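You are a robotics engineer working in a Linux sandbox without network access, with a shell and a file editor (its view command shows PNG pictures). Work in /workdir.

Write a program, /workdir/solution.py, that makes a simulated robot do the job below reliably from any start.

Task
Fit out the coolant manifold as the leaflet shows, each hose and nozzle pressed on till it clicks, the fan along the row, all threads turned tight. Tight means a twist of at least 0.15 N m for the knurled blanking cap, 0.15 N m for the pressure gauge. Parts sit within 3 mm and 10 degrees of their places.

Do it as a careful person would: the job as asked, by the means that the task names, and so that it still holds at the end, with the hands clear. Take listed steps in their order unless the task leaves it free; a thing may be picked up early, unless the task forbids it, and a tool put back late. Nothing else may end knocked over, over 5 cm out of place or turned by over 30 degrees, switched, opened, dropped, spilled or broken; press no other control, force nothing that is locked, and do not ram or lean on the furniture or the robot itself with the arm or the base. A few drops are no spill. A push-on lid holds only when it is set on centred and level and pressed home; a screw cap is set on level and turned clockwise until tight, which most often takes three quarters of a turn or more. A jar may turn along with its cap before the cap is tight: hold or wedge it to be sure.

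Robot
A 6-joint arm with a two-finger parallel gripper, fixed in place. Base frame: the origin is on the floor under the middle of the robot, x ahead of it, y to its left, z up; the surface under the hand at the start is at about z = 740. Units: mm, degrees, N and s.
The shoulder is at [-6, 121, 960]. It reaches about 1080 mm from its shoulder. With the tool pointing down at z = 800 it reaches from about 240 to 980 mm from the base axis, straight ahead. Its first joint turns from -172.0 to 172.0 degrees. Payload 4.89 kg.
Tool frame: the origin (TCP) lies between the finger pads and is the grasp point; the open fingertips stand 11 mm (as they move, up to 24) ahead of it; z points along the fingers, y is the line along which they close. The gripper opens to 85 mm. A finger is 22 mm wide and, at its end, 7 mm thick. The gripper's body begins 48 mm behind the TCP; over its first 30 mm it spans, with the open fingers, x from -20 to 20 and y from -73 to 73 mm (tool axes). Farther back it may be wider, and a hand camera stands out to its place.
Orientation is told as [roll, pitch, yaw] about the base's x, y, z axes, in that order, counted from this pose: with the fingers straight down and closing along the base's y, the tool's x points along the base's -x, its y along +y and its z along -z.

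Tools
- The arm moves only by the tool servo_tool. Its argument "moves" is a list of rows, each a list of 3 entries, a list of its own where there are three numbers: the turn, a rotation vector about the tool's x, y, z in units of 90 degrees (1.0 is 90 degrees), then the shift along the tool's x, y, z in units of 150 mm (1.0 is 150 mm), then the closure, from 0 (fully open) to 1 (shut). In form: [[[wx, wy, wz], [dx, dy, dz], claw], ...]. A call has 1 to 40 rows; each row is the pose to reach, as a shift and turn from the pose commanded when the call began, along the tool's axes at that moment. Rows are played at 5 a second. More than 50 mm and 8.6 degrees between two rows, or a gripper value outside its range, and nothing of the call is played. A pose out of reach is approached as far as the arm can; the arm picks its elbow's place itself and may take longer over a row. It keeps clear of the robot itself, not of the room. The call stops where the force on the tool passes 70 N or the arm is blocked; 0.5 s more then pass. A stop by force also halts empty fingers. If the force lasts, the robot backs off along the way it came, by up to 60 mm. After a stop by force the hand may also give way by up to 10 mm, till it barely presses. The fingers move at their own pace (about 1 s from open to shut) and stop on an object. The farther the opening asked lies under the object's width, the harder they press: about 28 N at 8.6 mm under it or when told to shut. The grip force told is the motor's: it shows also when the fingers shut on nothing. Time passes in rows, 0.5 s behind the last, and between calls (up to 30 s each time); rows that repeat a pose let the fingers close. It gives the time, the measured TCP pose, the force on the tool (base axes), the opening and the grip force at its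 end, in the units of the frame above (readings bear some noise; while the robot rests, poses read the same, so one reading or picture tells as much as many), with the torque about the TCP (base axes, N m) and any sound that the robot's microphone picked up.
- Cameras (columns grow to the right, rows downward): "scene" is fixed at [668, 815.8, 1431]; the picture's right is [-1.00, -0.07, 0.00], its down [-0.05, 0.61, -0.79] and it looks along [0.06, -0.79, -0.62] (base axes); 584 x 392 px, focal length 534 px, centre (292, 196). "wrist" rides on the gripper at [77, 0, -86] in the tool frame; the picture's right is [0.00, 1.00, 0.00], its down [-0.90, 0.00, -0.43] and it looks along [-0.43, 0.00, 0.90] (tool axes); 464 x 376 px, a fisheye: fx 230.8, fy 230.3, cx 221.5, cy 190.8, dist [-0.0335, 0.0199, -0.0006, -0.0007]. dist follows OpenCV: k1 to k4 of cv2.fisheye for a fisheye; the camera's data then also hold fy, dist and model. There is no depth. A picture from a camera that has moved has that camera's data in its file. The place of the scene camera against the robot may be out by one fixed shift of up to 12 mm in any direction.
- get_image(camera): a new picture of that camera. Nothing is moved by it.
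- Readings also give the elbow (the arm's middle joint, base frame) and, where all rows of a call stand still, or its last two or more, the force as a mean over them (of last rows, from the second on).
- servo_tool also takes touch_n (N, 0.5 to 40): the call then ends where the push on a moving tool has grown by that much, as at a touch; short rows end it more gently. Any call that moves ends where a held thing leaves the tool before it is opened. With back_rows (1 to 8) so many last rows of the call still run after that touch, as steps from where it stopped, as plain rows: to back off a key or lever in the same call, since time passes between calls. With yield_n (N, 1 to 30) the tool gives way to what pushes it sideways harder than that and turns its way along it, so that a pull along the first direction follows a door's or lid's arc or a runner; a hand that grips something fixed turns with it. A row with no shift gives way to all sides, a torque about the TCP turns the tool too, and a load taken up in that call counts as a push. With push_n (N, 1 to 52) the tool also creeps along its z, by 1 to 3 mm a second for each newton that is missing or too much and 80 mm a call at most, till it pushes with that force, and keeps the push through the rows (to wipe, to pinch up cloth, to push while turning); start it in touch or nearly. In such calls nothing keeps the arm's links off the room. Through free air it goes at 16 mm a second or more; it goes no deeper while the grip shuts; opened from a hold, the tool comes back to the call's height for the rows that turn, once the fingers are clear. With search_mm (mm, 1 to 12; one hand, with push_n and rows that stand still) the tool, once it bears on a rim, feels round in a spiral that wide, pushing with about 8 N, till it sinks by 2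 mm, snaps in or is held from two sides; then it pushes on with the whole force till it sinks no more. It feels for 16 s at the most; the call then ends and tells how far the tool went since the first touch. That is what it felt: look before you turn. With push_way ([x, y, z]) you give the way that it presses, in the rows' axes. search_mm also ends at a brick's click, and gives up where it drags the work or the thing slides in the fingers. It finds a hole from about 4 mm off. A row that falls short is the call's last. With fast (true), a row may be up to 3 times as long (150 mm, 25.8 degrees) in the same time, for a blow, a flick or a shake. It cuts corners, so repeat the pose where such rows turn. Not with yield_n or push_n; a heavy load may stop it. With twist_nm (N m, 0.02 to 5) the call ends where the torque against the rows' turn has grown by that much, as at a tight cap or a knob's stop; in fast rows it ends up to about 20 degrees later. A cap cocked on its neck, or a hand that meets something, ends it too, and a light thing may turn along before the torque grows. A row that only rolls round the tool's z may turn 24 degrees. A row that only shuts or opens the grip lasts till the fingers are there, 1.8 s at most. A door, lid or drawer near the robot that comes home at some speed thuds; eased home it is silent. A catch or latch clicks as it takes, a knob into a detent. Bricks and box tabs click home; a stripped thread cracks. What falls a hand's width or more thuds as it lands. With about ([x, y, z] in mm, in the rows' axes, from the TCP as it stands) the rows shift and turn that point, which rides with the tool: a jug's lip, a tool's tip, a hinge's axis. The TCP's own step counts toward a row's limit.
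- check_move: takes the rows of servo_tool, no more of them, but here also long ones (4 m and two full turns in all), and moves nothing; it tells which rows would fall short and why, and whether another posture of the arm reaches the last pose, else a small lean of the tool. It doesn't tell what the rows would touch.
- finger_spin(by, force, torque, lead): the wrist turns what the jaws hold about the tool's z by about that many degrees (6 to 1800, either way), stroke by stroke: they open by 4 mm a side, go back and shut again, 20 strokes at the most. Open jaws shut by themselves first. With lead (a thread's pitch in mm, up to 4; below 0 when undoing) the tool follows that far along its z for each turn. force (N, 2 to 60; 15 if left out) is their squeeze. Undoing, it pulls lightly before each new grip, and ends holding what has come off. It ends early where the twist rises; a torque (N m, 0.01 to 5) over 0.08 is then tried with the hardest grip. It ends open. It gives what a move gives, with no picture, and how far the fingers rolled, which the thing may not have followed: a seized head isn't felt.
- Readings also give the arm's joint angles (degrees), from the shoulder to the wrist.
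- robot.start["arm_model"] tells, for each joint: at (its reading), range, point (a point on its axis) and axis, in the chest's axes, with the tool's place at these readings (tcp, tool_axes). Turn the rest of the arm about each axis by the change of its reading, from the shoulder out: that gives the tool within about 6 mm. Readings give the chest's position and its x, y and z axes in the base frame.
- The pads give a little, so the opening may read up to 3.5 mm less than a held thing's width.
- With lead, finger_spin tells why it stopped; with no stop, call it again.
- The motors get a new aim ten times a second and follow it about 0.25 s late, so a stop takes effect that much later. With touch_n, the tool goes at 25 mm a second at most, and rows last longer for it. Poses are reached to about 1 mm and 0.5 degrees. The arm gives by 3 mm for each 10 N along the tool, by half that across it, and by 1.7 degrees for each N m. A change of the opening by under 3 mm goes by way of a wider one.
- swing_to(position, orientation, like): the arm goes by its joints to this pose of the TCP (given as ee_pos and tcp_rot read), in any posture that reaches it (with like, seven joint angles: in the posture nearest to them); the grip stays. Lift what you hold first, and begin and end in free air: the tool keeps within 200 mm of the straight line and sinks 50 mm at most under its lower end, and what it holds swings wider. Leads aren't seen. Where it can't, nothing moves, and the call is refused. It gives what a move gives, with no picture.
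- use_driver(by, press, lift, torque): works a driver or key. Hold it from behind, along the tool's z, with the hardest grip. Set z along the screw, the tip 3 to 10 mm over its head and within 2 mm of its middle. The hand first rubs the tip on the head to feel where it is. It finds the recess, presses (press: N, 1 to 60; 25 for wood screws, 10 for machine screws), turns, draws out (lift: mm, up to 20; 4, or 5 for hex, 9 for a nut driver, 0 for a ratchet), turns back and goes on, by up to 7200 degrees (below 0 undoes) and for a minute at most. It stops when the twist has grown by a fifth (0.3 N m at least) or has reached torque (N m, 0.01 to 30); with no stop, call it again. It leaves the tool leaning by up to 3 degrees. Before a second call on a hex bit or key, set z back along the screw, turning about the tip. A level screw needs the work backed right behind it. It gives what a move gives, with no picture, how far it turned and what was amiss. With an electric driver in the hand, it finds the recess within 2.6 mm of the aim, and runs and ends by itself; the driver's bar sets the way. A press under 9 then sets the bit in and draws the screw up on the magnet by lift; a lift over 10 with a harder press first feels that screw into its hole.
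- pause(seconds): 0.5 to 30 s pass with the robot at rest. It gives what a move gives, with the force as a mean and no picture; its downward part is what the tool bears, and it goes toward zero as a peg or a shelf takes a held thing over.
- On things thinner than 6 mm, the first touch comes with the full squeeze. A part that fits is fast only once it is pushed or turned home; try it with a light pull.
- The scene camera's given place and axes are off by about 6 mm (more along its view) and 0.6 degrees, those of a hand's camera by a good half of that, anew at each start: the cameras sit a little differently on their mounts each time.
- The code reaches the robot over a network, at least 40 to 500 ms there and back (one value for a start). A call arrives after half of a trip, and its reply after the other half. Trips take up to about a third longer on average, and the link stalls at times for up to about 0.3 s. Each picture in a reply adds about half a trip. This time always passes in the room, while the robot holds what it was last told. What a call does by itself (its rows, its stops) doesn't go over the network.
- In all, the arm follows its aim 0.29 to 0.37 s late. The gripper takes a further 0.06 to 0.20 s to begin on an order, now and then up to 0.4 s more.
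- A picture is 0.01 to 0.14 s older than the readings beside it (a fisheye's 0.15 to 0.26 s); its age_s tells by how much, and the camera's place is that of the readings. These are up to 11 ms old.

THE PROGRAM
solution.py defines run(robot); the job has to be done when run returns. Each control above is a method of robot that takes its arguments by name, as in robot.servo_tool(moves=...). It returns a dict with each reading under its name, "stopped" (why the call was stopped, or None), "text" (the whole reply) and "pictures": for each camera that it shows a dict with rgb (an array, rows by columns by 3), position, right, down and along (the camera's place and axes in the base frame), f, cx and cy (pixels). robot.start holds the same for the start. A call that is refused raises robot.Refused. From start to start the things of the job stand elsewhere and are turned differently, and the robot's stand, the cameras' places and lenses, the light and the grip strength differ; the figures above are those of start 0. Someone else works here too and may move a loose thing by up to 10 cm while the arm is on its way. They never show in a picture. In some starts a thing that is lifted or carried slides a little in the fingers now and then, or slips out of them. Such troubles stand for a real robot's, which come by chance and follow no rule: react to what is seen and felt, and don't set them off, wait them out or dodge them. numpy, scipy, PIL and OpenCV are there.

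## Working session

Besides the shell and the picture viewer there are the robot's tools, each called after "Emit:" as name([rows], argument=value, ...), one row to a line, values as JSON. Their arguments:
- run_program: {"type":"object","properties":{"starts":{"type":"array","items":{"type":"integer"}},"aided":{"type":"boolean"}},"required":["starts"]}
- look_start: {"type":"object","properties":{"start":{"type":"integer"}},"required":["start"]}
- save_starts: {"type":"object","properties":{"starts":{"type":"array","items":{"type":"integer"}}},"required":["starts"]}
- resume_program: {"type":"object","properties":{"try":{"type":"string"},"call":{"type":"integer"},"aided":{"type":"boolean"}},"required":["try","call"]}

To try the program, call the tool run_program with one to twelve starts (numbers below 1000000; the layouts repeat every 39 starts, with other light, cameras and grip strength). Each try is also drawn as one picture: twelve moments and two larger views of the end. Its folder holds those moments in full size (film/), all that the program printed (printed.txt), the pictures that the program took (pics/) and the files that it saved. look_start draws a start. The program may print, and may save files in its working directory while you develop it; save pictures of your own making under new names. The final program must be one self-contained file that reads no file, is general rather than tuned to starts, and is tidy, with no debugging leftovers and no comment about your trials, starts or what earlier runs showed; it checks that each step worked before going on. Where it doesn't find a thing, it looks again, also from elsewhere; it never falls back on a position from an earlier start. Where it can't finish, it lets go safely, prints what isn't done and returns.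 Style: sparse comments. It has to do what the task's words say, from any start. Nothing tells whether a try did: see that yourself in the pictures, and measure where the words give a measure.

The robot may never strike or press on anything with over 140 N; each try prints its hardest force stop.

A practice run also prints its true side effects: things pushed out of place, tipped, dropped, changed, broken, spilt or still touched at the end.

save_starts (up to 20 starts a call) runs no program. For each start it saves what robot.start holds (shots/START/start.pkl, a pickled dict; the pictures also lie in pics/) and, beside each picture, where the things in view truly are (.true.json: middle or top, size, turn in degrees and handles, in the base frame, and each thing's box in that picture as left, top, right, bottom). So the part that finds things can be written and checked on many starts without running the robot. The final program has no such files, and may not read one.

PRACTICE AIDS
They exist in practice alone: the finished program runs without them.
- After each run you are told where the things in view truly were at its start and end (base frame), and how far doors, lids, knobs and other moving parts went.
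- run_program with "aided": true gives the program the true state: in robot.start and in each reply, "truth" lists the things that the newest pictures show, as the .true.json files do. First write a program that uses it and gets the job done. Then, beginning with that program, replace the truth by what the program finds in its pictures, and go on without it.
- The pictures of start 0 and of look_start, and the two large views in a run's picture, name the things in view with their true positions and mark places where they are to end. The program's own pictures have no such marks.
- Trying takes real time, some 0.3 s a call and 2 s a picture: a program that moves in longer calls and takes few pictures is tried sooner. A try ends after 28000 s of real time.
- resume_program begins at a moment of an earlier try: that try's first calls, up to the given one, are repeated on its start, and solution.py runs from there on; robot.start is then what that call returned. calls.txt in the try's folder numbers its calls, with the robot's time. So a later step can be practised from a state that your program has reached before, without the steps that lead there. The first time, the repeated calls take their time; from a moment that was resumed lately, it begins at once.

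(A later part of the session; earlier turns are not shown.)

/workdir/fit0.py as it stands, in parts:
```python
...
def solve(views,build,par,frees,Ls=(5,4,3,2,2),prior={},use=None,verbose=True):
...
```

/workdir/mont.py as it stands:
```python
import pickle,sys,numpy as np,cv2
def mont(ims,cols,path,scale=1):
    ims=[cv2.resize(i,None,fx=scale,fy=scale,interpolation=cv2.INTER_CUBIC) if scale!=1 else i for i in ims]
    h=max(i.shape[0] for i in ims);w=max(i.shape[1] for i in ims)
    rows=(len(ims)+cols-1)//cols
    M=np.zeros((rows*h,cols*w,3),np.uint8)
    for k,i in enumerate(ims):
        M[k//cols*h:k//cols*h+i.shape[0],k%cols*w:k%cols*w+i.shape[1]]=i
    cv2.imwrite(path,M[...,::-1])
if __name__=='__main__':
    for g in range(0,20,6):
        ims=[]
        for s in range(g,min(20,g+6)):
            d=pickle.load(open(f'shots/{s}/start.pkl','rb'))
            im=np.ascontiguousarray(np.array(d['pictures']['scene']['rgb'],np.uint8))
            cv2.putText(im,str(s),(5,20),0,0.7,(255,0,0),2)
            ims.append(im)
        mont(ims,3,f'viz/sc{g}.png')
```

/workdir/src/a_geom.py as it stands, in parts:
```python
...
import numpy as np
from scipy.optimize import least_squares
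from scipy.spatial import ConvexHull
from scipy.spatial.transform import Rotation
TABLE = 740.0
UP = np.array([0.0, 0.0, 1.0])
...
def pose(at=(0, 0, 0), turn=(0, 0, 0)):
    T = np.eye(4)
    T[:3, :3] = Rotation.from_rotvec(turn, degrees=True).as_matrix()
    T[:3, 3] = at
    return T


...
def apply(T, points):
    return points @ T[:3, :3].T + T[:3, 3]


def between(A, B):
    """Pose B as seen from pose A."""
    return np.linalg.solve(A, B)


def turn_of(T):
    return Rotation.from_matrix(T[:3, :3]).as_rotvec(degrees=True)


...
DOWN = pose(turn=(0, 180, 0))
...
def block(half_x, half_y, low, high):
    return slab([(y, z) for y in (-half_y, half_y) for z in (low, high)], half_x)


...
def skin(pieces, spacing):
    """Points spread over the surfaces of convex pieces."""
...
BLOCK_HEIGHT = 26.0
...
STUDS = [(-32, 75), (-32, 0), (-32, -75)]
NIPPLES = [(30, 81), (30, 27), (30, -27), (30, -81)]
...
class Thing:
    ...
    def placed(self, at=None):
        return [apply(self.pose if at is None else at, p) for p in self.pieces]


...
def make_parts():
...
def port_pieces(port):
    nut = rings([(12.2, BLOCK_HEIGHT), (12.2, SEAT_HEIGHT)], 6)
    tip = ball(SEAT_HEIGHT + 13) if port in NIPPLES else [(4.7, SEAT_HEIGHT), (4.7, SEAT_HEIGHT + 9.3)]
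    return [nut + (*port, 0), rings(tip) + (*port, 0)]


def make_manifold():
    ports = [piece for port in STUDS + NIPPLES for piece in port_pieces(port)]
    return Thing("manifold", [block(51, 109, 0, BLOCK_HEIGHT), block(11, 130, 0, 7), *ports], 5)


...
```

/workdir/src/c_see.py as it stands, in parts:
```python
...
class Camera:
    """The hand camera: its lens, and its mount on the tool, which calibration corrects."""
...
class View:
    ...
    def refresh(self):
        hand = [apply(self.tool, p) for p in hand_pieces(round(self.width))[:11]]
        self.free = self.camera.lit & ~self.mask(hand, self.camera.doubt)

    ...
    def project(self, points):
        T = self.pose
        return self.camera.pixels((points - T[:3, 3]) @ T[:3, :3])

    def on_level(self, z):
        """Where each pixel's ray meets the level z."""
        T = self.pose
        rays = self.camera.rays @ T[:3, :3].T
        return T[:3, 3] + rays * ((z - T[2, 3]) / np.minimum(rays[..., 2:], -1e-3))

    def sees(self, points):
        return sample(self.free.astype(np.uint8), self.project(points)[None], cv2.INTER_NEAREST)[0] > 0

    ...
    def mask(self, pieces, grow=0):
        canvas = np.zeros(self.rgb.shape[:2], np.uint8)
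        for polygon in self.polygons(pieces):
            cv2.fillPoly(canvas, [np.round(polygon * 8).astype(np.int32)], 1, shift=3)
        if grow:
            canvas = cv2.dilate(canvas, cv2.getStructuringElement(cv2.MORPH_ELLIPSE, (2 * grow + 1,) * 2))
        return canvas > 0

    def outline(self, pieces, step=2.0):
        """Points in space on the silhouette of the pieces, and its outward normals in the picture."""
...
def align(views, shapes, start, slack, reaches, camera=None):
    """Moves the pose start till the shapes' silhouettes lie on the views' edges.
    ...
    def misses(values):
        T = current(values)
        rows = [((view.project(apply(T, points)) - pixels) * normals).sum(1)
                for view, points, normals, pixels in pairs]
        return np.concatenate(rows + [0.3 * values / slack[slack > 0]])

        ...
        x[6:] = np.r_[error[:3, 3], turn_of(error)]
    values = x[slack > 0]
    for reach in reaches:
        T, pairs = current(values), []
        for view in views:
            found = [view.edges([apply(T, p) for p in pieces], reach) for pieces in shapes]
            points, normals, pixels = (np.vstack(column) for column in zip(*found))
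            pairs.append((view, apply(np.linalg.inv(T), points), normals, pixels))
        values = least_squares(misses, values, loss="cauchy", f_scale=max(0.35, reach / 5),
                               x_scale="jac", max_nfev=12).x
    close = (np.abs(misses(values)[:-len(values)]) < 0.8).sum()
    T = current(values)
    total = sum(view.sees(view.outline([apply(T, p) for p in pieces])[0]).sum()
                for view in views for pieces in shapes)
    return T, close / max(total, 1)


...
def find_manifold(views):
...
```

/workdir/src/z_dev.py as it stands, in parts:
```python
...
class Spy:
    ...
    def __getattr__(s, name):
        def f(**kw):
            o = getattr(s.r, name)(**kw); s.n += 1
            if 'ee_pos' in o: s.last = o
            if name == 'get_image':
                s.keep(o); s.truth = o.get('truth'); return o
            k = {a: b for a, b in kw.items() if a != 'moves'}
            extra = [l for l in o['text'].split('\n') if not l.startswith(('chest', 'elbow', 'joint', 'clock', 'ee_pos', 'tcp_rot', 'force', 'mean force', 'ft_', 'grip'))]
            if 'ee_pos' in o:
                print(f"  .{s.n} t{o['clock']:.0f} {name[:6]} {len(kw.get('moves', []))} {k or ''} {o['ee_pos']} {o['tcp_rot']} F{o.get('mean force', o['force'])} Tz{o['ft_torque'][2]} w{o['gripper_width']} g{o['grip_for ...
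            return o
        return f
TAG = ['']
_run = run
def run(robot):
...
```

```bash
cd /workdir; python - <<'E'
s=open('src/c_see.py').read()
s=s.replace('''        values = least_squares(misses, values, loss="cauchy", f_scale=max(0.35, reach / 5),
                               x_scale="jac", max_nfev=12).x
''','''        miss = misses(values)
        slopes = np.column_stack([misses(values + 0.01 * e) - miss for e in np.eye(len(values))]) / 0.01
        step = np.zeros(len(values))
        for scale in np.geomspace(reach / 2, max(0.35, reach / 6), 6):
            weights = 1 / (1 + ((miss + slopes @ step) / scale) ** 2)
            weights[-len(values):] = 1
            step = -np.linalg.solve(slopes.T * weights @ slopes, slopes.T * weights @ miss)
        values = values + step
''')
open('src/c_see.py','w').write(s)
s=open('src/a_geom.py').read()
s=s.replace('from scipy.optimize import least_squares\n','')
open('src/a_geom.py','w').write(s)
E
cat > off.py <<'E'
import pickle, sys, time, glob
SRC = [f for f in sorted(glob.glob('/workdir/src/[a-y]_*.py'))]
exec(compile(''.join(open(f).read() for f in SRC), 'all_src.py', 'exec'))
open('/workdir/all_src.py','w').write(''.join(open(f).read() for f in SRC))
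from mont import mont
def tool_of(e):
    T = pose(e['ee_pos']); T[:3,:3] = Rotation.from_euler('xyz', e['tcp_rot'], degrees=True).as_matrix(); return T @ DOWN
def load(folder):
    L = pickle.load(open(folder + '/log.pkl', 'rb'))
    for e in L: e['pic']['rgb'] = cv2.imdecode(e['pic']['rgb'], 1)
    cam = Camera(L[0]['pic'], tool_of(L[0]))
    V = [View(cam, e['pic'], tool_of(e), e['gripper_width']) for e in L]
    return L, cam, V
def draw(v, shapes, k=2, col=(255,0,0), im=None):
    if im is None: im = cv2.resize(v.rgb.astype(np.uint8), None, fx=k, fy=k, interpolation=cv2.INTER_CUBIC)
    for pieces in shapes:
        p, n = v.outline(pieces)
        for q in v.project(p):
            cv2.circle(im, tuple(np.round((q + .5) * k - .5).astype(int).tolist()), 0, col, -1)
    return im
E
cat > t.py <<'E'
from off import *
for s in (0,1,4,20):
    L, cam, V = load(f'runs/010_start{s}')
    t=time.time()
    views = V[1:6]
    score, M = find_manifold(views[:1])
    top = [[block(51, 109, BLOCK_HEIGHT, BLOCK_HEIGHT)]]
    M, fit = align(views, top, M, [30, 30, 0, 0, 0, 10], (12, 8, 4, 2), cam)
    print('coarse', score, M[:3, 3], fit, between(cam.stated, cam.mount)[:3, 3])
    views = V[1:]
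    cam.doubt = 5
    for v in views: v.refresh()
    M, fit = align(views, top + [port_pieces(p) for p in STUDS + NIPPLES], M, [5, 5, 3, 0, 0, 3], (4, 2, 2), cam)
    E = between(cam.stated, cam.mount)
    print('fine', M[:3, 3].round(2), turn_of(M).round(2), round(fit, 2), E[:3, 3].round(2), turn_of(E).round(2), time.time()-t)
    ims=[draw(v,[[apply(M,p) for p in sh] for sh in top + [port_pieces(p) for p in STUDS + NIPPLES]],k=1) for v in V]
    mont(ims,3,f'viz/s{s}.png',1)
E
python t.py
```

```text
coarse 1.5965247 [789.70485363  10.17441616 740.        ] 0.9483933787731256 [4.38471067 3.40528673 1.57626304]
fine [789.97  10.07 739.78] [ 0.    0.   -0.08] 0.88 [4.33 2.42 0.72] [-0.09  0.02  0.34] 1.170203447341919
coarse 1.5902321 [789.71029505  60.05011362 740.        ] 0.9652777777777778 [ 0.41190422  3.62753863 -5.57716129]
fine [789.96  60.06 739.  ] [0. 0. 0.] 0.9 [ 0.66  2.91 -5.2 ] [0.2  0.2  0.12] 1.2502660751342773
coarse 1.7198322 [789.55396757 110.01405433 740.        ] 0.954679802955665 [-1.06107994  1.99692213 -0.25645814]
fine [789.7  110.04 740.78] [ 0.   0.  -0.1] 0.93 [ 0.3   1.64 -2.18] [-0.06 -0.39  0.12] 1.236304759979248
coarse 1.7759931 [ 789.76991645 -189.47930968  740.        ] 0.964964964964965 [ 3.58783818  1.4891326  -1.12512789]
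fine [ 789.9  -189.66  739.74] [0.   0.   0.04] 0.92 [ 2.79  0.85 -1.24] [-0.06  0.01 -0.04] 1.2297687530517578
```

View /workdir/viz/s20.png

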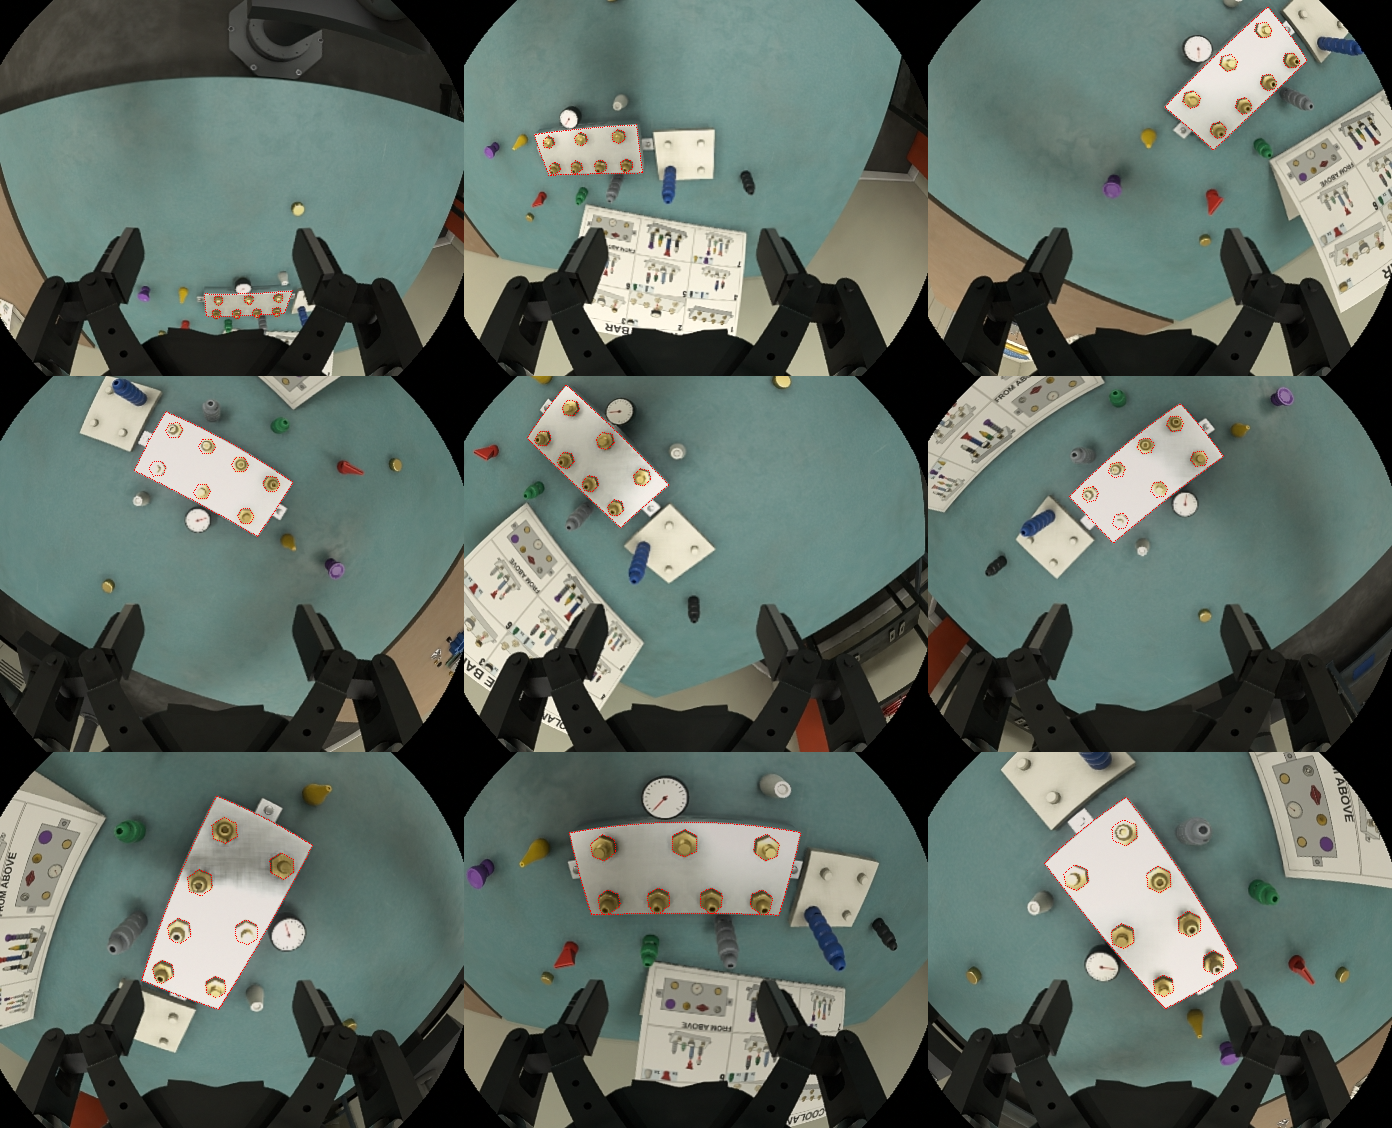

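```bash
cd /workdir; sed -i 's/\[5, 5, 3, 0, 0, 3\]/[5, 5, 0, 0, 0, 3]/' src/survey_only.py
python - <<'E'
s=open('src/z_dev.py').read()
s=s.replace("            if 'ee_pos' in o:\n                print(","            if 'ee_pos' in o and VERBOSE:\n                print(").replace("TAG = ['']","TAG = ['']\nVERBOSE = False")
open('src/z_dev.py','w').write(s)
E
cat src/a_geom.py src/b_arm.py src/c_see.py src/survey_only.py src/z_dev.py > solution.py
```

```text
(no output)
```

Emit:
run_program(starts=[2,3,5,6,7,8,9,10,21,22,28,36], aided=true)

```text
start 2: the program ran to its end; ended at 43 s after 17 calls; force stops 0; side effects: none; picture: runs/011_start2/film.png
truly, at the start (base frame, mm): three-link hose middle [929.0, 244.0, 770.0], turned 121.0 degrees; wide nozzle middle [911.0, 113.0, 755.0], turned 31.0 degrees; five-link hose middle [863.0, 212.0, 798.0], turned -96.0 degrees; fan nozzle middle [780.0, -180.0, 760.0], turned -31.0 degrees; two-link hose middle [735.0, 150.0, 762.0], turned 102.0 degrees; fine nozzle middle [859.0, -82.0, 762.0], turned 40.0 degrees; four-link hose middle [667.0, 153.0, 778.0], turned -42.0 degrees; bell nozzle middle [944.0, -184.0, 756.0], turned -49.0 degrees; knurled blanking cap middle [859.0, -173.0, 747.0], turned -56.0 degrees; knurled blanking cap middle [718.0, 84.0, 747.0], turned -140.0 degrees; pressure gauge middle [681.0, -58.0, 754.0], turned -42.0 degrees; hose holder middle [836.0, 245.0, 751.0], turned -96.0 degrees
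truly, at the end (base frame, mm): three-link hose middle [929.0, 244.0, 770.0], turned 121.0 degrees; wide nozzle middle [911.0, 113.0, 755.0], turned 31.0 degrees; five-link hose middle [863.0, 212.0, 798.0], turned -96.0 degrees; fan nozzle middle [780.0, -180.0, 760.0], turned -31.0 degrees; two-link hose middle [735.0, 150.0, 762.0], turned 102.0 degrees; fine nozzle middle [859.0, -82.0, 762.0], turned 40.0 degrees; four-link hose middle [667.0, 153.0, 778.0], turned -42.0 degrees; bell nozzle middle [944.0, -184.0, 756.0], turned -49.0 degrees; knurled blanking cap middle [859.0, -173.0, 747.0], turned -56.0 degrees; knurled blanking cap middle [718.0, 84.0, 747.0], turned -140.0 degrees; pressure gauge middle [681.0, -58.0, 754.0], turned -42.0 degrees; hose holder middle [836.0, 245.0, 751.0], turned -96.0 degrees; leaflet middle [1132.0, -32.0, 873.0], turned -101.0 degrees
coarse 1.7265835 [789.42462658   9.80850497 740.        ] 0.9638318670576735 [ 2.84183401  1.69137494 -0.44254511]
fine [789.56   9.84 740.  ] [0.   0.   0.05] 0.91 [ 3.64  1.8  -0.44] [-0.04  0.    0.1 ]
real 54 cpu 2 pics 9

start 3: the program ran to its end; ended at 46 s after 17 calls; force stops 0; side effects: none; picture: runs/011_start3/film.png
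truly, at the start (base frame, mm): three-link hose middle [876.0, 232.0, 770.0], turned -99.0 degrees; wide nozzle middle [827.0, -176.0, 755.0], turned -142.0 degrees; five-link hose middle [960.0, 297.0, 798.0], turned -121.0 degrees; fan nozzle middle [622.0, 55.0, 760.0], turned -15.0 degrees; two-link hose middle [728.0, 34.0, 762.0], turned -111.0 degrees; fine nozzle middle [960.0, -124.0, 762.0], turned 117.0 degrees; four-link hose middle [774.0, 391.0, 778.0], turned -148.0 degrees; bell nozzle middle [755.0, 188.0, 756.0], turned -80.0 degrees; knurled blanking cap middle [825.0, 326.0, 747.0], turned 100.0 degrees; knurled blanking cap middle [694.0, -26.0, 747.0], turned 179.0 degrees; pressure gauge middle [773.0, -73.0, 754.0], turned 104.0 degrees
truly, at the end (base frame, mm): three-link hose middle [876.0, 232.0, 770.0], turned -99.0 degrees; wide nozzle middle [827.0, -176.0, 755.0], turned -142.0 degrees; five-link hose middle [960.0, 297.0, 798.0], turned -121.0 degrees; fan nozzle middle [622.0, 55.0, 760.0], turned -15.0 degrees; two-link hose middle [728.0, 34.0, 762.0], turned -111.0 degrees; fine nozzle middle [960.0, -124.0, 762.0], turned 117.0 degrees; four-link hose middle [774.0, 391.0, 778.0], turned -148.0 degrees; bell nozzle middle [755.0, 188.0, 756.0], turned -80.0 degrees; knurled blanking cap middle [825.0, 326.0, 747.0], turned 100.0 degrees; knurled blanking cap middle [694.0, -26.0, 747.0], turned 179.0 degrees; pressure gauge middle [773.0, -73.0, 754.0], turned 104.0 degrees; hose holder middle [949.0, 338.0, 751.0], turned -121.0 degrees; leaflet middle [1223.0, 200.0, 873.0], turned -90.0 degrees
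coarse 1.7391638 [839.68585259 109.8412765  740.        ] 0.9664363277393879 [-1.60751167  2.60775666  4.09885995]
fine [839.87 109.91 740.  ] [ 0.    0.   -0.01] 0.91 [-1.16  2.44  3.54] [-0.1  -0.22  0.02]
real 55 cpu 2 pics 9

start 5: the program ran to its end; ended at 41 s after 17 calls; force stops 0; side effects: none; picture: runs/011_start5/film.png
truly, at the start (base frame, mm): three-link hose middle [905.0, 120.0, 782.0], turned -137.0 degrees; wide nozzle middle [587.0, -98.0, 755.0], turned 44.0 degrees; five-link hose middle [931.0, 46.0, 798.0], turned -83.0 degrees; fan nozzle middle [926.0, -67.0, 760.0], turned -175.0 degrees; two-link hose middle [637.0, -77.0, 762.0], turned 45.0 degrees; fine nozzle middle [699.0, -92.0, 762.0], turned -145.0 degrees; four-link hose middle [732.0, 209.0, 778.0], turned -139.0 degrees; bell nozzle middle [941.0, -180.0, 756.0], turned -77.0 degrees; knurled blanking cap middle [954.0, -20.0, 747.0], turned -83.0 degrees; knurled blanking cap middle [760.0, -263.0, 747.0], turned -21.0 degrees; pressure gauge middle [632.0, 85.0, 754.0], turned 40.0 degrees
truly, at the end (base frame, mm): three-link hose middle [905.0, 120.0, 782.0], turned -137.0 degrees; wide nozzle middle [587.0, -98.0, 755.0], turned 44.0 degrees; five-link hose middle [931.0, 46.0, 798.0], turned -83.0 degrees; fan nozzle middle [926.0, -67.0, 760.0], turned -175.0 degrees; two-link hose middle [637.0, -77.0, 762.0], turned 45.0 degrees; fine nozzle middle [699.0, -92.0, 762.0], turned -145.0 degrees; four-link hose middle [732.0, 209.0, 778.0], turned -139.0 degrees; bell nozzle middle [941.0, -180.0, 756.0], turned -77.0 degrees; knurled blanking cap middle [954.0, -20.0, 747.0], turned -83.0 degrees; knurled blanking cap middle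 [760.0, -263.0, 747.0], turned -21.0 degrees; pressure gauge middle [632.0, 85.0, 754.0], turned 40.0 degrees; hose holder middle [897.0, 72.0, 751.0], turned -83.0 degrees; leaflet middle [1109.0, -167.0, 873.0], turned -94.0 degrees
coarse 1.6379945 [789.57621009 -40.01643526 740.        ] 0.9574678536102869 [-1.15903618  7.26544835 -2.01261162]
fine [789.92 -40.   740.  ] [ 0.  0. -0.] 0.91 [-1.71  5.99 -2.98] [ 0.17  0.3  -0.15]
real 53 cpu 2 pics 9

start 6: the program ran to its end; ended at 42 s after 17 calls; force stops 0; side effects: none; picture: runs/011_start6/film.png
truly, at the start (base frame, mm): three-link hose middle [893.0, 380.0, 770.0], turned -42.0 degrees; wide nozzle middle [752.0, -184.0, 755.0], turned -169.0 degrees; five-link hose middle [802.0, 222.0, 798.0], turned -86.0 degrees; fan nozzle middle [836.0, -222.0, 760.0], turned 104.0 degrees; two-link hose middle [770.0, 382.0, 762.0], turned 31.0 degrees; fine nozzle middle [686.0, -9.0, 762.0], turned 94.0 degrees; four-link hose middle [899.0, 203.0, 778.0], turned -171.0 degrees; bell nozzle middle [665.0, -69.0, 756.0], turned -100.0 degrees; knurled blanking cap middle [897.0, -180.0, 747.0], turned 49.0 degrees; knurled blanking cap middle [1002.0, -94.0, 747.0], turned 168.0 degrees; pressure gauge middle [872.0, -88.0, 754.0], turned -8.0 degrees; hose holder middle [770.0, 250.0, 751.0], turned -86.0 degrees
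truly, at the end (base frame, mm): wide nozzle middle [752.0, -184.0, 755.0], turned -169.0 degrees; five-link hose middle [802.0, 222.0, 798.0], turned -86.0 degrees; fan nozzle middle [836.0, -222.0, 760.0], turned 104.0 degrees; two-link hose middle [770.0, 382.0, 762.0], turned 31.0 degrees; fine nozzle middle [686.0, -9.0, 762.0], turned 94.0 degrees; four-link hose middle [899.0, 203.0, 778.0], turned -171.0 degrees; bell nozzle middle [665.0, -69.0, 756.0], turned -100.0 degrees; knurled blanking cap middle [897.0, -180.0, 747.0], turned 49.0 degrees; knurled blanking cap middle [1002.0, -94.0, 747.0], turned 168.0 degrees; pressure gauge middle [872.0, -88.0, 754.0], turned -8.0 degrees; hose holder middle [770.0, 250.0, 751.0], turned -86.0 degrees; leaflet middle [1121.0, 195.0, 873.0], turned -84.0 degrees
coarse 1.7239084 [789.57014183  60.3545285  740.        ] 0.9768339768339769 [-0.34957468  2.78713139  4.56297339]
fine [789.79  60.12 740.  ] [0. 0. 0.] 0.92 [0.   1.44 3.6 ] [-0.   -0.14 -0.11]
real 42 cpu 2 pics 9

start 7: the program ran to its end; ended at 45 s after 17 calls; force stops 0; side effects: none; picture: runs/011_start7/film.png
truly, at the start (base frame, mm): three-link hose middle [917.0, 82.0, 770.0], turned -10.0 degrees; wide nozzle middle [850.0, -237.0, 755.0], turned 89.0 degrees; five-link hose middle [832.0, 187.0, 798.0], turned -72.0 degrees; fan nozzle middle [838.0, -185.0, 760.0], turned -93.0 degrees; two-link hose middle [917.0, 153.0, 762.0], turned -45.0 degrees; fine nozzle middle [770.0, -223.0, 762.0], turned 110.0 degrees; four-link hose middle [850.0, 254.0, 778.0], turned 87.0 degrees; bell nozzle middle [863.0, -126.0, 756.0], turned -29.0 degrees; knurled blanking cap middle [692.0, -215.0, 747.0], turned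 -166.0 degrees; knurled blanking cap middle [608.0, -148.0, 747.0], turned -44.0 degrees; pressure gauge middle [657.0, 126.0, 754.0], turned -2.0 degrees
truly, at the end (base frame, mm): three-link hose middle [917.0, 82.0, 770.0], turned -10.0 degrees; wide nozzle middle [850.0, -237.0, 755.0], turned 89.0 degrees; five-link hose middle [832.0, 187.0, 798.0], turned -72.0 degrees; fan nozzle middle [838.0, -185.0, 760.0], turned -93.0 degrees; two-link hose middle [917.0, 153.0, 762.0], turned -45.0 degrees; fine nozzle middle [770.0, -223.0, 762.0], turned 110.0 degrees; four-link hose middle [850.0, 254.0, 778.0], turned 87.0 degrees; bell nozzle middle [863.0, -126.0, 756.0], turned -29.0 degrees; knurled blanking cap middle [692.0, -215.0, 747.0], turned -166.0 degrees; knurled blanking cap middle [608.0, -148.0, 747.0], turned -44.0 degrees; pressure gauge middle [657.0, 126.0, 754.0], turned -2.0 degrees; hose holder middle [794.0, 206.0, 751.0], turned -72.0 degrees; leaflet middle [1108.0, -96.0, 873.0], turned -85.0 degrees
coarse 1.6391633 [789.5217901  -39.52752152 740.        ] 0.9607458292443573 [-0.5157012  -1.90672338 -4.33027759]
fine [789.79 -39.8  740.  ] [0.   0.   0.04] 0.91 [-0.88 -1.97 -4.67] [-0.04 -0.08  0.13]
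real 55 cpu 2 pics 9

start 8: the program ran to its end; ended at 44 s after 17 calls; force stops 0; side effects: none; picture: runs/011_start8/film.png
truly, at the start (base frame, mm): three-link hose middle [937.0, 174.0, 770.0], turned -92.0 degrees; wide nozzle middle [708.0, 84.0, 755.0], turned -138.0 degrees; five-link hose middle [919.0, 249.0, 798.0], turned -71.0 degrees; fan nozzle middle [975.0, -218.0, 760.0], turned 118.0 degrees; two-link hose middle [727.0, 231.0, 762.0], turned -140.0 degrees; fine nozzle middle [801.0, -142.0, 762.0], turned 137.0 degrees; four-link hose middle [965.0, -42.0, 778.0], turned -54.0 degrees; bell nozzle middle [576.0, -109.0, 756.0], turned -119.0 degrees; knurled blanking cap middle [687.0, -327.0, 747.0], turned -27.0 degrees; knurled blanking cap middle [647.0, 104.0, 747.0], turned 169.0 degrees; pressure gauge middle [918.0, 99.0, 754.0], turned 91.0 degrees
truly, at the end (base frame, mm): three-link hose middle [937.0, 174.0, 770.0], turned -92.0 degrees; wide nozzle middle [708.0, 84.0, 755.0], turned -138.0 degrees; five-link hose middle [919.0, 249.0, 798.0], turned -71.0 degrees; fan nozzle middle [975.0, -218.0, 760.0], turned 118.0 degrees; two-link hose middle [727.0, 231.0, 762.0], turned -140.0 degrees; fine nozzle middle [801.0, -142.0, 762.0], turned 137.0 degrees; four-link hose middle [965.0, -42.0, 778.0], turned -54.0 degrees; bell nozzle middle [576.0, -109.0, 756.0], turned -119.0 degrees; knurled blanking cap middle [687.0, -327.0, 747.0], turned -27.0 degrees; knurled blanking cap middle [647.0, 104.0, 747.0], turned 169.0 degrees; pressure gauge middle [918.0, 99.0, 754.0], turned 91.0 degrees; hose holder middle [881.0, 267.0, 751.0], turned -71.0 degrees; leaflet middle [1135.0, 92.0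, 873.0], turned -81.0 degrees
coarse 1.6978555 [839.41083114   9.97561382 740.        ] 0.913604766633565 [ 1.49728181  0.48603375 -2.34736325]
fine [839.72   9.96 740.  ] [ 0.    0.   -0.01] 0.87 [ 1.17 -0.06 -3.08] [-0.38 -0.12 -0.31]
real 43 cpu 1 pics 9

start 9: the program ran to its end; ended at 45 s after 17 calls; force stops 0; side effects: none; picture: runs/011_start9/film.png
truly, at the start (base frame, mm): three-link hose middle [911.0, 214.0, 770.0], turned -75.0 degrees; wide nozzle middle [624.0, -134.0, 755.0], turned -161.0 degrees; five-link hose middle [781.0, 162.0, 798.0], turned -65.0 degrees; fan nozzle middle [865.0, -117.0, 760.0], turned -148.0 degrees; two-link hose middle [703.0, -190.0, 762.0], turned -62.0 degrees; fine nozzle middle [681.0, -296.0, 762.0], turned -132.0 degrees; four-link hose middle [945.0, 80.0, 778.0], turned -165.0 degrees; bell nozzle middle [904.0, -188.0, 756.0], turned -53.0 degrees; knurled blanking cap middle [873.0, 65.0, 747.0], turned -13.0 degrees; knurled blanking cap middle [855.0, 8.0, 747.0], turned 43.0 degrees; pressure gauge middle [717.0, -87.0, 754.0], turned 118.0 degrees; hose holder middle [741.0, 177.0, 751.0], turned -65.0 degrees
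truly, at the end (base frame, mm): three-link hose middle [911.0, 214.0, 770.0], turned -75.0 degrees; wide nozzle middle [624.0, -134.0, 755.0], turned -161.0 degrees; five-link hose middle [781.0, 162.0, 798.0], turned -65.0 degrees; fan nozzle middle [865.0, -117.0, 760.0], turned -148.0 degrees; two-link hose middle [703.0, -190.0, 762.0], turned -62.0 degrees; fine nozzle middle [681.0, -296.0, 762.0], turned -132.0 degrees; four-link hose middle [945.0, 80.0, 778.0], turned -165.0 degrees; bell nozzle middle [904.0, -188.0, 756.0], turned -53.0 degrees; knurled blanking cap middle [873.0, 65.0, 747.0], turned -13.0 degrees; knurled blanking cap middle [855.0, 8.0, 747.0], turned 43.0 degrees; pressure gauge middle [717.0, -87.0, 754.0], turned 118.0 degrees; hose holder middle [741.0, 177.0, 751.0], turned -65.0 degrees; leaflet middle [1136.0, -106.0, 873.0], turned -105.0 degrees
coarse 1.7007434 [789.65363152 -90.02412164 740.        ] 0.9493307839388145 [ 4.13392042 -3.49955615  8.00919843]
fine [789.92 -89.97 740.  ] [0. 0. 0.] 0.88 [ 3.43 -4.43  7.33] [-0.35 -0.   -0.3 ]
real 43 cpu 1 pics 9

start 10: the program ran to its end; ended at 41 s after 17 calls; force stops 0; side effects: none; picture: runs/011_start10/film.png
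truly, at the start (base frame, mm): three-link hose middle [647.0, 33.0, 770.0], turned 120.0 degrees; wide nozzle middle [857.0, -90.0, 755.0], turned 125.0 degrees; five-link hose middle [978.0, 144.0, 798.0], turned -67.0 degrees; fan nozzle middle [649.0, -23.0, 760.0], turned -99.0 degrees; two-link hose middle [663.0, 215.0, 762.0], turned 64.0 degrees; fine nozzle middle [894.0, -322.0, 762.0], turned -55.0 degrees; four-link hose middle [810.0, 305.0, 778.0], turned 91.0 degrees; bell nozzle middle [600.0, -147.0, 756.0], turned 120.0 degrees; knurled blanking cap middle [599.0, 112.0, 747.0], turned 101.0 degrees; knurled blanking cap middle [725.0, -36.0, 747.0], turned 101.0 degrees; pressure gauge middle [952.0, 0.0, 754.0], turned 145.0 degrees
truly, at the end (base frame, mm): three-link hose middle [647.0, 33.0, 770.0], turned 120.0 degrees; wide nozzle middle [857.0, -90.0, 755.0], turned 125.0 degrees; five-link hose middle [978.0, 144.0, 798.0], turned -67.0 degrees; fan nozzle middle [649.0, -23.0, 760.0], turned -99.0 degrees; two-link hose middle [663.0, 215.0, 762.0], turned 64.0 degrees; fine nozzle middle [894.0, -322.0, 762.0], turned -55.0 degrees; four-link hose middle [810.0, 305.0, 778.0], turned 91.0 degrees; bell nozzle middle [600.0, -147.0, 756.0], turned 120.0 degrees; knurled blanking cap middle [599.0, 112.0, 747.0], turned 101.0 degrees; knurled blanking cap middle [725.0, -36.0, 747.0], turned 101.0 degrees; pressure gauge middle [952.0, 0.0, 754.0], turned 145.0 degrees; hose holder middle [939.0, 160.0, 751.0], turned -67.0 degrees; leaflet middle [1168.0, -120.0, 873.0], turned -98.0 degrees
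coarse 1.6325026 [789.64406445 -39.93289877 740.        ] 0.9373776908023483 [ 3.85940997  1.62346323 -1.44964219]
fine [790.   -39.94 740.  ] [ 0.    0.   -0.02] 0.88 [ 3.44  1.1  -2.46] [-0.03 -0.12  0.03]
real 52 cpu 2 pics 9

start 21: the program ran to its end; ended at 46 s after 17 calls; force stops 0; side effects: none; picture: runs/011_start21/film.png
truly, at the start (base frame, mm): three-link hose middle [666.0, 26.0, 770.0], turned -13.0 degrees; wide nozzle middle [1009.0, 48.0, 755.0], turned 115.0 degrees; five-link hose middle [932.0, 241.0, 798.0], turned -95.0 degrees; fan nozzle middle [705.0, -96.0, 760.0], turned -3.0 degrees; two-link hose middle [719.0, 23.0, 762.0], turned 119.0 degrees; fine nozzle middle [940.0, -319.0, 762.0], turned 150.0 degrees; four-link hose middle [884.0, 370.0, 752.0], turned -6.0 degrees; bell nozzle middle [939.0, 18.0, 756.0], turned -163.0 degrees; knurled blanking cap middle [941.0, 177.0, 747.0], turned -49.0 degrees; knurled blanking cap middle [858.0, -232.0, 747.0], turned -107.0 degrees; pressure gauge middle [632.0, -101.0, 754.0], turned 170.0 degrees
truly, at the end (base frame, mm): three-link hose middle [666.0, 26.0, 770.0], turned -13.0 degrees; wide nozzle middle [1009.0, 48.0, 755.0], turned 115.0 degrees; five-link hose middle [932.0, 241.0, 798.0], turned -95.0 degrees; fan nozzle middle [705.0, -96.0, 760.0], turned -3.0 degrees; two-link hose middle [719.0, 23.0, 762.0], turned 119.0 degrees; fine nozzle middle [940.0, -319.0, 762.0], turned 150.0 degrees; four-link hose middle [884.0, 370.0, 752.0], turned -6.0 degrees; bell nozzle middle [939.0, 18.0, 756.0], turned -163.0 degrees; knurled blanking cap middle [941.0, 177.0, 747.0], turned -49.0 degrees; knurled blanking cap middle [858.0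, -232.0, 747.0], turned -107.0 degrees; pressure gauge middle [632.0, -101.0, 754.0], turned 170.0 degrees; hose holder middle [905.0, 274.0, 751.0], turned -95.0 degrees; leaflet middle [1228.0, 36.0, 873.0], turned -90.0 degrees
coarse 1.7875459 [839.51627703   9.93842811 740.        ] 0.9614624505928854 [1.32139687 2.68196303 0.15198801]
fine [839.67   9.85 740.  ] [0.   0.   0.06] 0.92 [ 1.61  2.46 -0.18] [ 0.22  0.3  -0.2 ]
real 51 cpu 2 pics 9

start 22: the program ran to its end; ended at 47 s after 17 calls; force stops 0; side effects: none; picture: runs/011_start22/film.png
truly, at the start (base frame, mm): three-link hose middle [894.0, 199.0, 770.0], turned -90.0 degrees; wide nozzle middle [627.0, -213.0, 755.0], turned 68.0 degrees; five-link hose middle [960.0, 4.0, 798.0], turned -57.0 degrees; fan nozzle middle [980.0, -398.0, 760.0], turned -44.0 degrees; two-link hose middle [906.0, -200.0, 762.0], turned 0.0 degrees; fine nozzle middle [678.0, -60.0, 762.0], turned -31.0 degrees; four-link hose middle [696.0, 113.0, 778.0], turned 14.0 degrees; bell nozzle middle [875.0, -126.0, 756.0], turned 25.0 degrees; knurled blanking cap middle [713.0, 33.0, 747.0], turned 164.0 degrees; knurled blanking cap middle [751.0, -328.0, 747.0], turned -55.0 degrees; pressure gauge middle [813.0, -355.0, 754.0], turned -170.0 degrees
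truly, at the end (base frame, mm): wide nozzle middle [627.0, -213.0, 755.0], turned 68.0 degrees; five-link hose middle [960.0, 4.0, 798.0], turned -57.0 degrees; fan nozzle middle [980.0, -398.0, 760.0], turned -44.0 degrees; two-link hose middle [906.0, -200.0, 762.0], turned 0.0 degrees; fine nozzle middle [678.0, -60.0, 762.0], turned -31.0 degrees; four-link hose middle [696.0, 113.0, 778.0], turned 14.0 degrees; bell nozzle middle [875.0, -126.0, 756.0], turned 25.0 degrees; knurled blanking cap middle [713.0, 33.0, 747.0], turned 164.0 degrees; knurled blanking cap middle [751.0, -328.0, 747.0], turned -55.0 degrees; pressure gauge middle [813.0, -355.0, 754.0], turned -170.0 degrees; hose holder middle [918.0, 13.0, 751.0], turned -57.0 degrees; leaflet middle [1186.0, -68.0, 873.0], turned -95.0 degrees
coarse 1.6863785 [789.75175616 -90.10552587 740.        ] 0.9616519174041298 [ 2.5356421  -0.02162467 -1.86066232]
fine [789.9  -90.09 740.  ] [0.   0.   0.04] 0.91 [ 1.83 -1.31 -2.95] [-0.29 -0.19 -0.  ]
real 52 cpu 2 pics 9

start 28: the program ran to its end; ended at 48 s after 17 calls; force stops 0; side effects: none; picture: runs/011_start28/film.png
truly, at the start (base frame, mm): three-link hose middle [833.0, 195.0, 751.0], turned -64.0 degrees; wide nozzle middle [793.0, -283.0, 755.0], turned 172.0 degrees; five-link hose middle [842.0, 265.0, 798.0], turned -92.0 degrees; fan nozzle middle [665.0, -21.0, 760.0], turned 87.0 degrees; two-link hose middle [674.0, 178.0, 762.0], turned 9.0 degrees; fine nozzle middle [677.0, -173.0, 762.0], turned -73.0 degrees; four-link hose middle [908.0, 227.0, 778.0], turned -167.0 degrees; bell nozzle middle [614.0, -103.0, 756.0], turned -24.0 degrees; knurled blanking cap middle [843.0, -170.0, 747.0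], turned -81.0 degrees; knurled blanking cap middle [712.0, -30.0, 747.0], turned -68.0 degrees; pressure gauge middle [884.0, 93.0, 754.0], turned 171.0 degrees
truly, at the end (base frame, mm): three-link hose middle [833.0, 195.0, 751.0], turned -64.0 degrees; wide nozzle middle [793.0, -283.0, 755.0], turned 172.0 degrees; five-link hose middle [842.0, 265.0, 798.0], turned -92.0 degrees; fan nozzle middle [665.0, -21.0, 760.0], turned 87.0 degrees; two-link hose middle [674.0, 178.0, 762.0], turned 9.0 degrees; fine nozzle middle [677.0, -173.0, 762.0], turned -73.0 degrees; four-link hose middle [908.0, 227.0, 778.0], turned -167.0 degrees; bell nozzle middle [614.0, -103.0, 756.0], turned -24.0 degrees; knurled blanking cap middle [843.0, -170.0, 747.0], turned -81.0 degrees; knurled blanking cap middle [712.0, -30.0, 747.0], turned -68.0 degrees; pressure gauge middle [884.0, 93.0, 754.0], turned 171.0 degrees; hose holder middle [813.0, 297.0, 751.0], turned -92.0 degrees; leaflet middle [1102.0, 183.0, 873.0], turned -106.0 degrees
coarse 1.7101586 [789.71995987  60.60214858 740.        ] 0.9760956175298805 [-5.76037539e-03 -2.81345363e-01 -7.99489515e+00]
fine [789.82  60.33 740.  ] [0.   0.   0.03] 0.93 [-0.57 -0.32 -8.08] [-0.24  0.03 -0.05]
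real 44 cpu 1 pics 9

start 36: the program ran to its end; ended at 43 s after 17 calls; force stops 0; side effects: none; picture: runs/011_start36/film.png
truly, at the start (base frame, mm): three-link hose middle [775.0, 81.0, 770.0], turned -112.0 degrees; wide nozzle middle [925.0, -409.0, 755.0], turned 147.0 degrees; five-link hose middle [917.0, 131.0, 798.0], turned -74.0 degrees; fan nozzle middle [732.0, -241.0, 760.0], turned -147.0 degrees; two-link hose middle [785.0, -103.0, 762.0], turned 91.0 degrees; fine nozzle middle [866.0, -220.0, 762.0], turned 77.0 degrees; four-link hose middle [709.0, 7.0, 778.0], turned -80.0 degrees; bell nozzle middle [1019.0, -44.0, 756.0], turned -118.0 degrees; knurled blanking cap middle [900.0, -346.0, 747.0], turned -105.0 degrees; knurled blanking cap middle [819.0, -212.0, 747.0], turned 143.0 degrees; pressure gauge middle [1080.0, -116.0, 754.0], turned -61.0 degrees
truly, at the end (base frame, mm): three-link hose middle [775.0, 81.0, 770.0], turned -112.0 degrees; wide nozzle middle [925.0, -409.0, 755.0], turned 147.0 degrees; five-link hose middle [917.0, 131.0, 798.0], turned -74.0 degrees; fan nozzle middle [732.0, -241.0, 760.0], turned -147.0 degrees; two-link hose middle [785.0, -103.0, 762.0], turned 91.0 degrees; fine nozzle middle [866.0, -220.0, 762.0], turned 77.0 degrees; four-link hose middle [709.0, 7.0, 778.0], turned -80.0 degrees; bell nozzle middle [1019.0, -44.0, 756.0], turned -118.0 degrees; knurled blanking cap middle [900.0, -346.0, 747.0], turned -105.0 degrees; knurled blanking cap middle [819.0, -212.0, 747.0], turned 143.0 degrees; pressure gauge middle [1080.0, -116.0, 754.0], turned -61.0 degrees; hose holder middle [880.0, 151.0, 751.0], turned -74.0 degrees; leaflet middle [1250.0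, 25.0, 873.0], turned -92.0 degrees
coarse 1.6886289 [889.54983489 -90.19107451 740.        ] 0.9145383104125737 [-2.56186822 -2.68054976 10.5075165 ]
fine [889.88 -90.12 740.  ] [ 0.    0.   -0.01] 0.92 [-3.61 -2.49 10.17] [-0.29  0.27 -0.16]
real 53 cpu 2 pics 9
```

```bash
cd /workdir; cat >> off.py <<'E'
NAMES = {'pressure gauge':0,'five-link hose':3,'three-link hose':4,'four-link hose':5,'two-link hose':6,'fan nozzle':7,'wide nozzle':8,'bell nozzle':9,'fine nozzle':10}
def calibrated(folder):
    L, cam, V = load(folder)
    score, M = find_manifold(V[1:2])
    top = [[block(51, 109, BLOCK_HEIGHT, BLOCK_HEIGHT)]]
    M, fit = align(V[1:6], top, M, [30, 30, 0, 0, 0, 10], (12, 8, 4, 2), cam)
    cam.doubt = 5
    for v in V: v.refresh()
    M, fit = align(V[1:9], top + [port_pieces(p) for p in STUDS + NIPPLES], M, [5, 5, 0, 0, 0, 3], (4, 2, 2), cam)
    return L, cam, V, M
def all_truth(L):
    out = []
    for e in L:
        for t in e['truth'] or []:
            if not any(o['name']==t['name'] and np.linalg.norm(np.subtract(o['centre'],t['centre']))<5 for o in out): out.append(t)
    return out
E
cat > t.py <<'E'
from off import *
L, cam, V, M = calibrated('runs/011_start21')
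for t in all_truth(L): print(t)
E
python t.py | cut -c1-330
```

```text
{'name': 'three-link hose', 'centre': [666.0, 26.0, 770.0], 'size': [24.0, 23.0, 60.0], 'yaw': -13.0, 'tilt': 0, 'foot_top_z': [740.0, 800.0]}
{'name': 'wide nozzle', 'centre': [1009.0, 48.0, 755.0], 'size': [24.0, 22.0, 31.0], 'yaw': 115.0, 'tilt': 0, 'foot_top_z': [740.0, 771.0]}
{'name': 'five-link hose', 'centre': [932.0, 241.0, 798.0], 'size': [24.0, 23.0, 92.0], 'yaw': -95.0, 'tilt': 0, 'foot_top_z': [752.0, 844.0]}
{'name': 'fan nozzle', 'centre': [705.0, -96.0, 760.0], 'size': [42.0, 22.0, 40.0], 'yaw': -3.0, 'tilt': 0, 'foot_top_z': [740.0, 780.0]}
{'name': 'two-link hose', 'centre': [719.0, 23.0, 762.0], 'size': [24.0, 23.0, 44.0], 'yaw': 119.0, 'tilt': 0, 'foot_top_z': [740.0, 784.0]}
{'name': 'fine nozzle', 'centre': [940.0, -319.0, 762.0], 'size': [24.0, 22.0, 44.0], 'yaw': 150.0, 'tilt': 0, 'foot_top_z': [740.0, 784.0]}
{'name': 'four-link hose', 'centre': [884.0, 370.0, 752.0], 'size': [24.0, 23.0, 76.0], 'yaw': -6.0, 'tilt': 91, 'foot_top_z': [737.0, 766.0]}
{'name': 'bell nozzle', 'centre': [939.0, 18.0, 756.0], 'size': [32.0, 32.0, 33.0], 'yaw': -163.0, 'tilt': 0, 'foot_top_z': [740.0, 773.0]}
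{'name': 'knurled blanking cap', 'centre': [941.0, 177.0, 747.0], 'size': [25.0, 25.0, 15.0], 'yaw': -49.0, 'tilt': 0, 'foot_top_z': [740.0, 755.0]}
{'name': 'knurled blanking cap', 'centre': [858.0, -232.0, 747.0], 'size': [25.0, 25.0, 15.0], 'yaw': -107.0, 'tilt': 0, 'foot_top_z': [740.0, 755.0]}
{'name': 'pressure gauge', 'centre': [632.0, -101.0, 754.0], 'size': [40.0, 40.0, 29.0], 'yaw': 170.0, 'tilt': 0, 'foot_top_z': [740.0, 769.0]}
{'name': 'hose holder', 'centre': [905.0, 274.0, 751.0], 'size': [110.0, 110.0, 22.0], 'yaw': -95.0, 'tilt': 0, 'foot_top_z': [740.0, 762.0]}
{'name': 'leaflet', 'centre': [1228.0, 36.0, 873.0], 'size': [420.0, 193.0, 265.0], 'yaw': -90.0, 'tilt': 0, 'foot_top_z': [740.0, 1005.0]}
```

```bash
cd /workdir; cat > t.py <<'E'
from off import *
import cv2
parts = make_parts()
data = {}
crops = {}
for f in sorted(glob.glob('runs/01[01]_start*')):
    L, cam, V, M = calibrated(f)
    T = all_truth(L)
    for vi, v in enumerate(V[1:]):
        tint = v.tint()
        allm = np.zeros(tint.shape[:2], bool)
        for t in T:
            k = NAMES.get(t['name'], 1 if 'cap' in t['name'] else None)
            if k is None: continue
            p = parts[k]
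            P = pose((*t['centre'][:2], t['foot_top_z'][0]), (t['yaw']+90)*UP)
            m = v.mask(p.placed(P)); allm |= m
            if t['tilt'] > 5: continue
            if not v.sees(apply(P, p.skin[::20])).all(): continue
            m = cv2.erode(m.astype(np.uint8), np.ones((3,3))) > 0
            px = tint[m]
            if len(px) < 10: continue
            data.setdefault(p.colour, []).append(px[np.random.choice(len(px), 40)])
            c = v.project(apply(P, p.middle)).astype(int)
            if 25<c[0]<439 and 25<c[1]<351: crops.setdefault(p.colour, []).append(v.rgb[c[1]-24:c[1]+24, c[0]-24:c[0]+24].astype(np.uint8))
        sp = v.on_level(TABLE)
        allm |= v.mask([apply(M,q) for q in make_manifold().pieces[:2]],8)
        tab = v.free & (abs(sp[...,0]-720)<200) & (abs(sp[...,1]-M[1,3]+100)<250) & ~(cv2.dilate(allm.astype(np.uint8), np.ones((7,7)))>0)
        px = tint[tab]
        if len(px): data.setdefault('table', []).append(px[np.random.choice(len(px), 200)])
data = {k: np.vstack(v) for k, v in data.items()}
pickle.dump(data, open('tints.pkl','wb'))
for k, d in data.items():
    print(k, len(d), *[np.percentile(d[:,i],[2,15,50,85,98]).round(2) for i in range(3)])
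ims=[]
for k, c in crops.items():
    idx = np.linspace(0,len(c)-1,16).astype(int); ims += [c[i] for i in idx]
mont(ims,16,'viz/crops.png',2)
cols=dict(red=(255,0,0),yellow=(230,230,0),brass=(200,130,0),purple=(170,0,220),blue=(0,0,255),green=(0,200,0),white=(255,170,200),grey=(130,130,130),black=(0,0,0),table=(0,200,200))
a=np.full((700,1400,3),255,np.uint8)
for k,d in data.items():
    if k=='gauge': continue
    for q in d[np.random.choice(len(d),1500)]:
        cv2.circle(a,(int(250+q[1]*200),int(300-q[2]*170)),1,cols[k],-1)
        cv2.circle(a,(int(1000+q[1]*400),int(250-q[0]*170)),1,cols[k],-1) if k in ('white','grey','black','table','brass') else None
cv2.imwrite('viz/tints.png',a[...,::-1])
E
python t.py
```

```text
black 2920 [-1.66 -1.33 -1.09 -0.74 -0.22] [-0.07  0.03  0.12  0.19  0.23] [-0.09 -0.04 -0.02  0.01  0.07]
white 3400 [-0.44 -0.11  0.17  0.45  0.61] [0.13 0.17 0.2  0.22 0.24] [-0.1  -0.07 -0.04 -0.01  0.06]
blue 2720 [-1.   -0.79 -0.62 -0.46 -0.25] [-0.39 -0.26 -0.14 -0.    0.12] [0.19 0.36 0.48 0.56 0.64]
red 3560 [-1.45 -1.03 -0.67 -0.37 -0.14] [0.67 0.92 1.15 1.37 1.49] [-0.32 -0.24 -0.16 -0.09 -0.05]
green 3640 [-1.52 -1.06 -0.75 -0.44 -0.09] [-0.85 -0.63 -0.49 -0.31 -0.12] [-0.58 -0.45 -0.38 -0.28 -0.18]
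yellow 3920 [-1.01 -0.7  -0.43 -0.2   0.12] [0.26 0.34 0.38 0.4  0.43] [-1.85 -1.63 -1.23 -0.79 -0.38]
grey 2800 [-0.91 -0.6  -0.37 -0.12  0.1 ] [0.05 0.11 0.15 0.18 0.2 ] [-0.03 -0.01  0.02  0.03  0.05]
purple 3760 [-1.17 -0.78 -0.09  0.05  0.26] [0.29 0.42 0.57 0.65 0.69] [0.3  0.45 0.6  0.69 0.74]
brass 7400 [-0.97 -0.57  0.12  0.46  0.63] [0.1  0.18 0.24 0.34 0.37] [-0.64 -0.54 -0.39 -0.07  0.07]
gauge 4200 [-1.51 -1.02  0.46  0.64  0.73] [0.   0.14 0.2  0.24 0.3 ] [-0.15 -0.05  0.01  0.06  0.08]
table 25600 [-0.42 -0.2  -0.03  0.06  0.13] [-0.06 -0.03  0.    0.03  0.07] [-0.03 -0.02 -0.    0.01  0.02]
```

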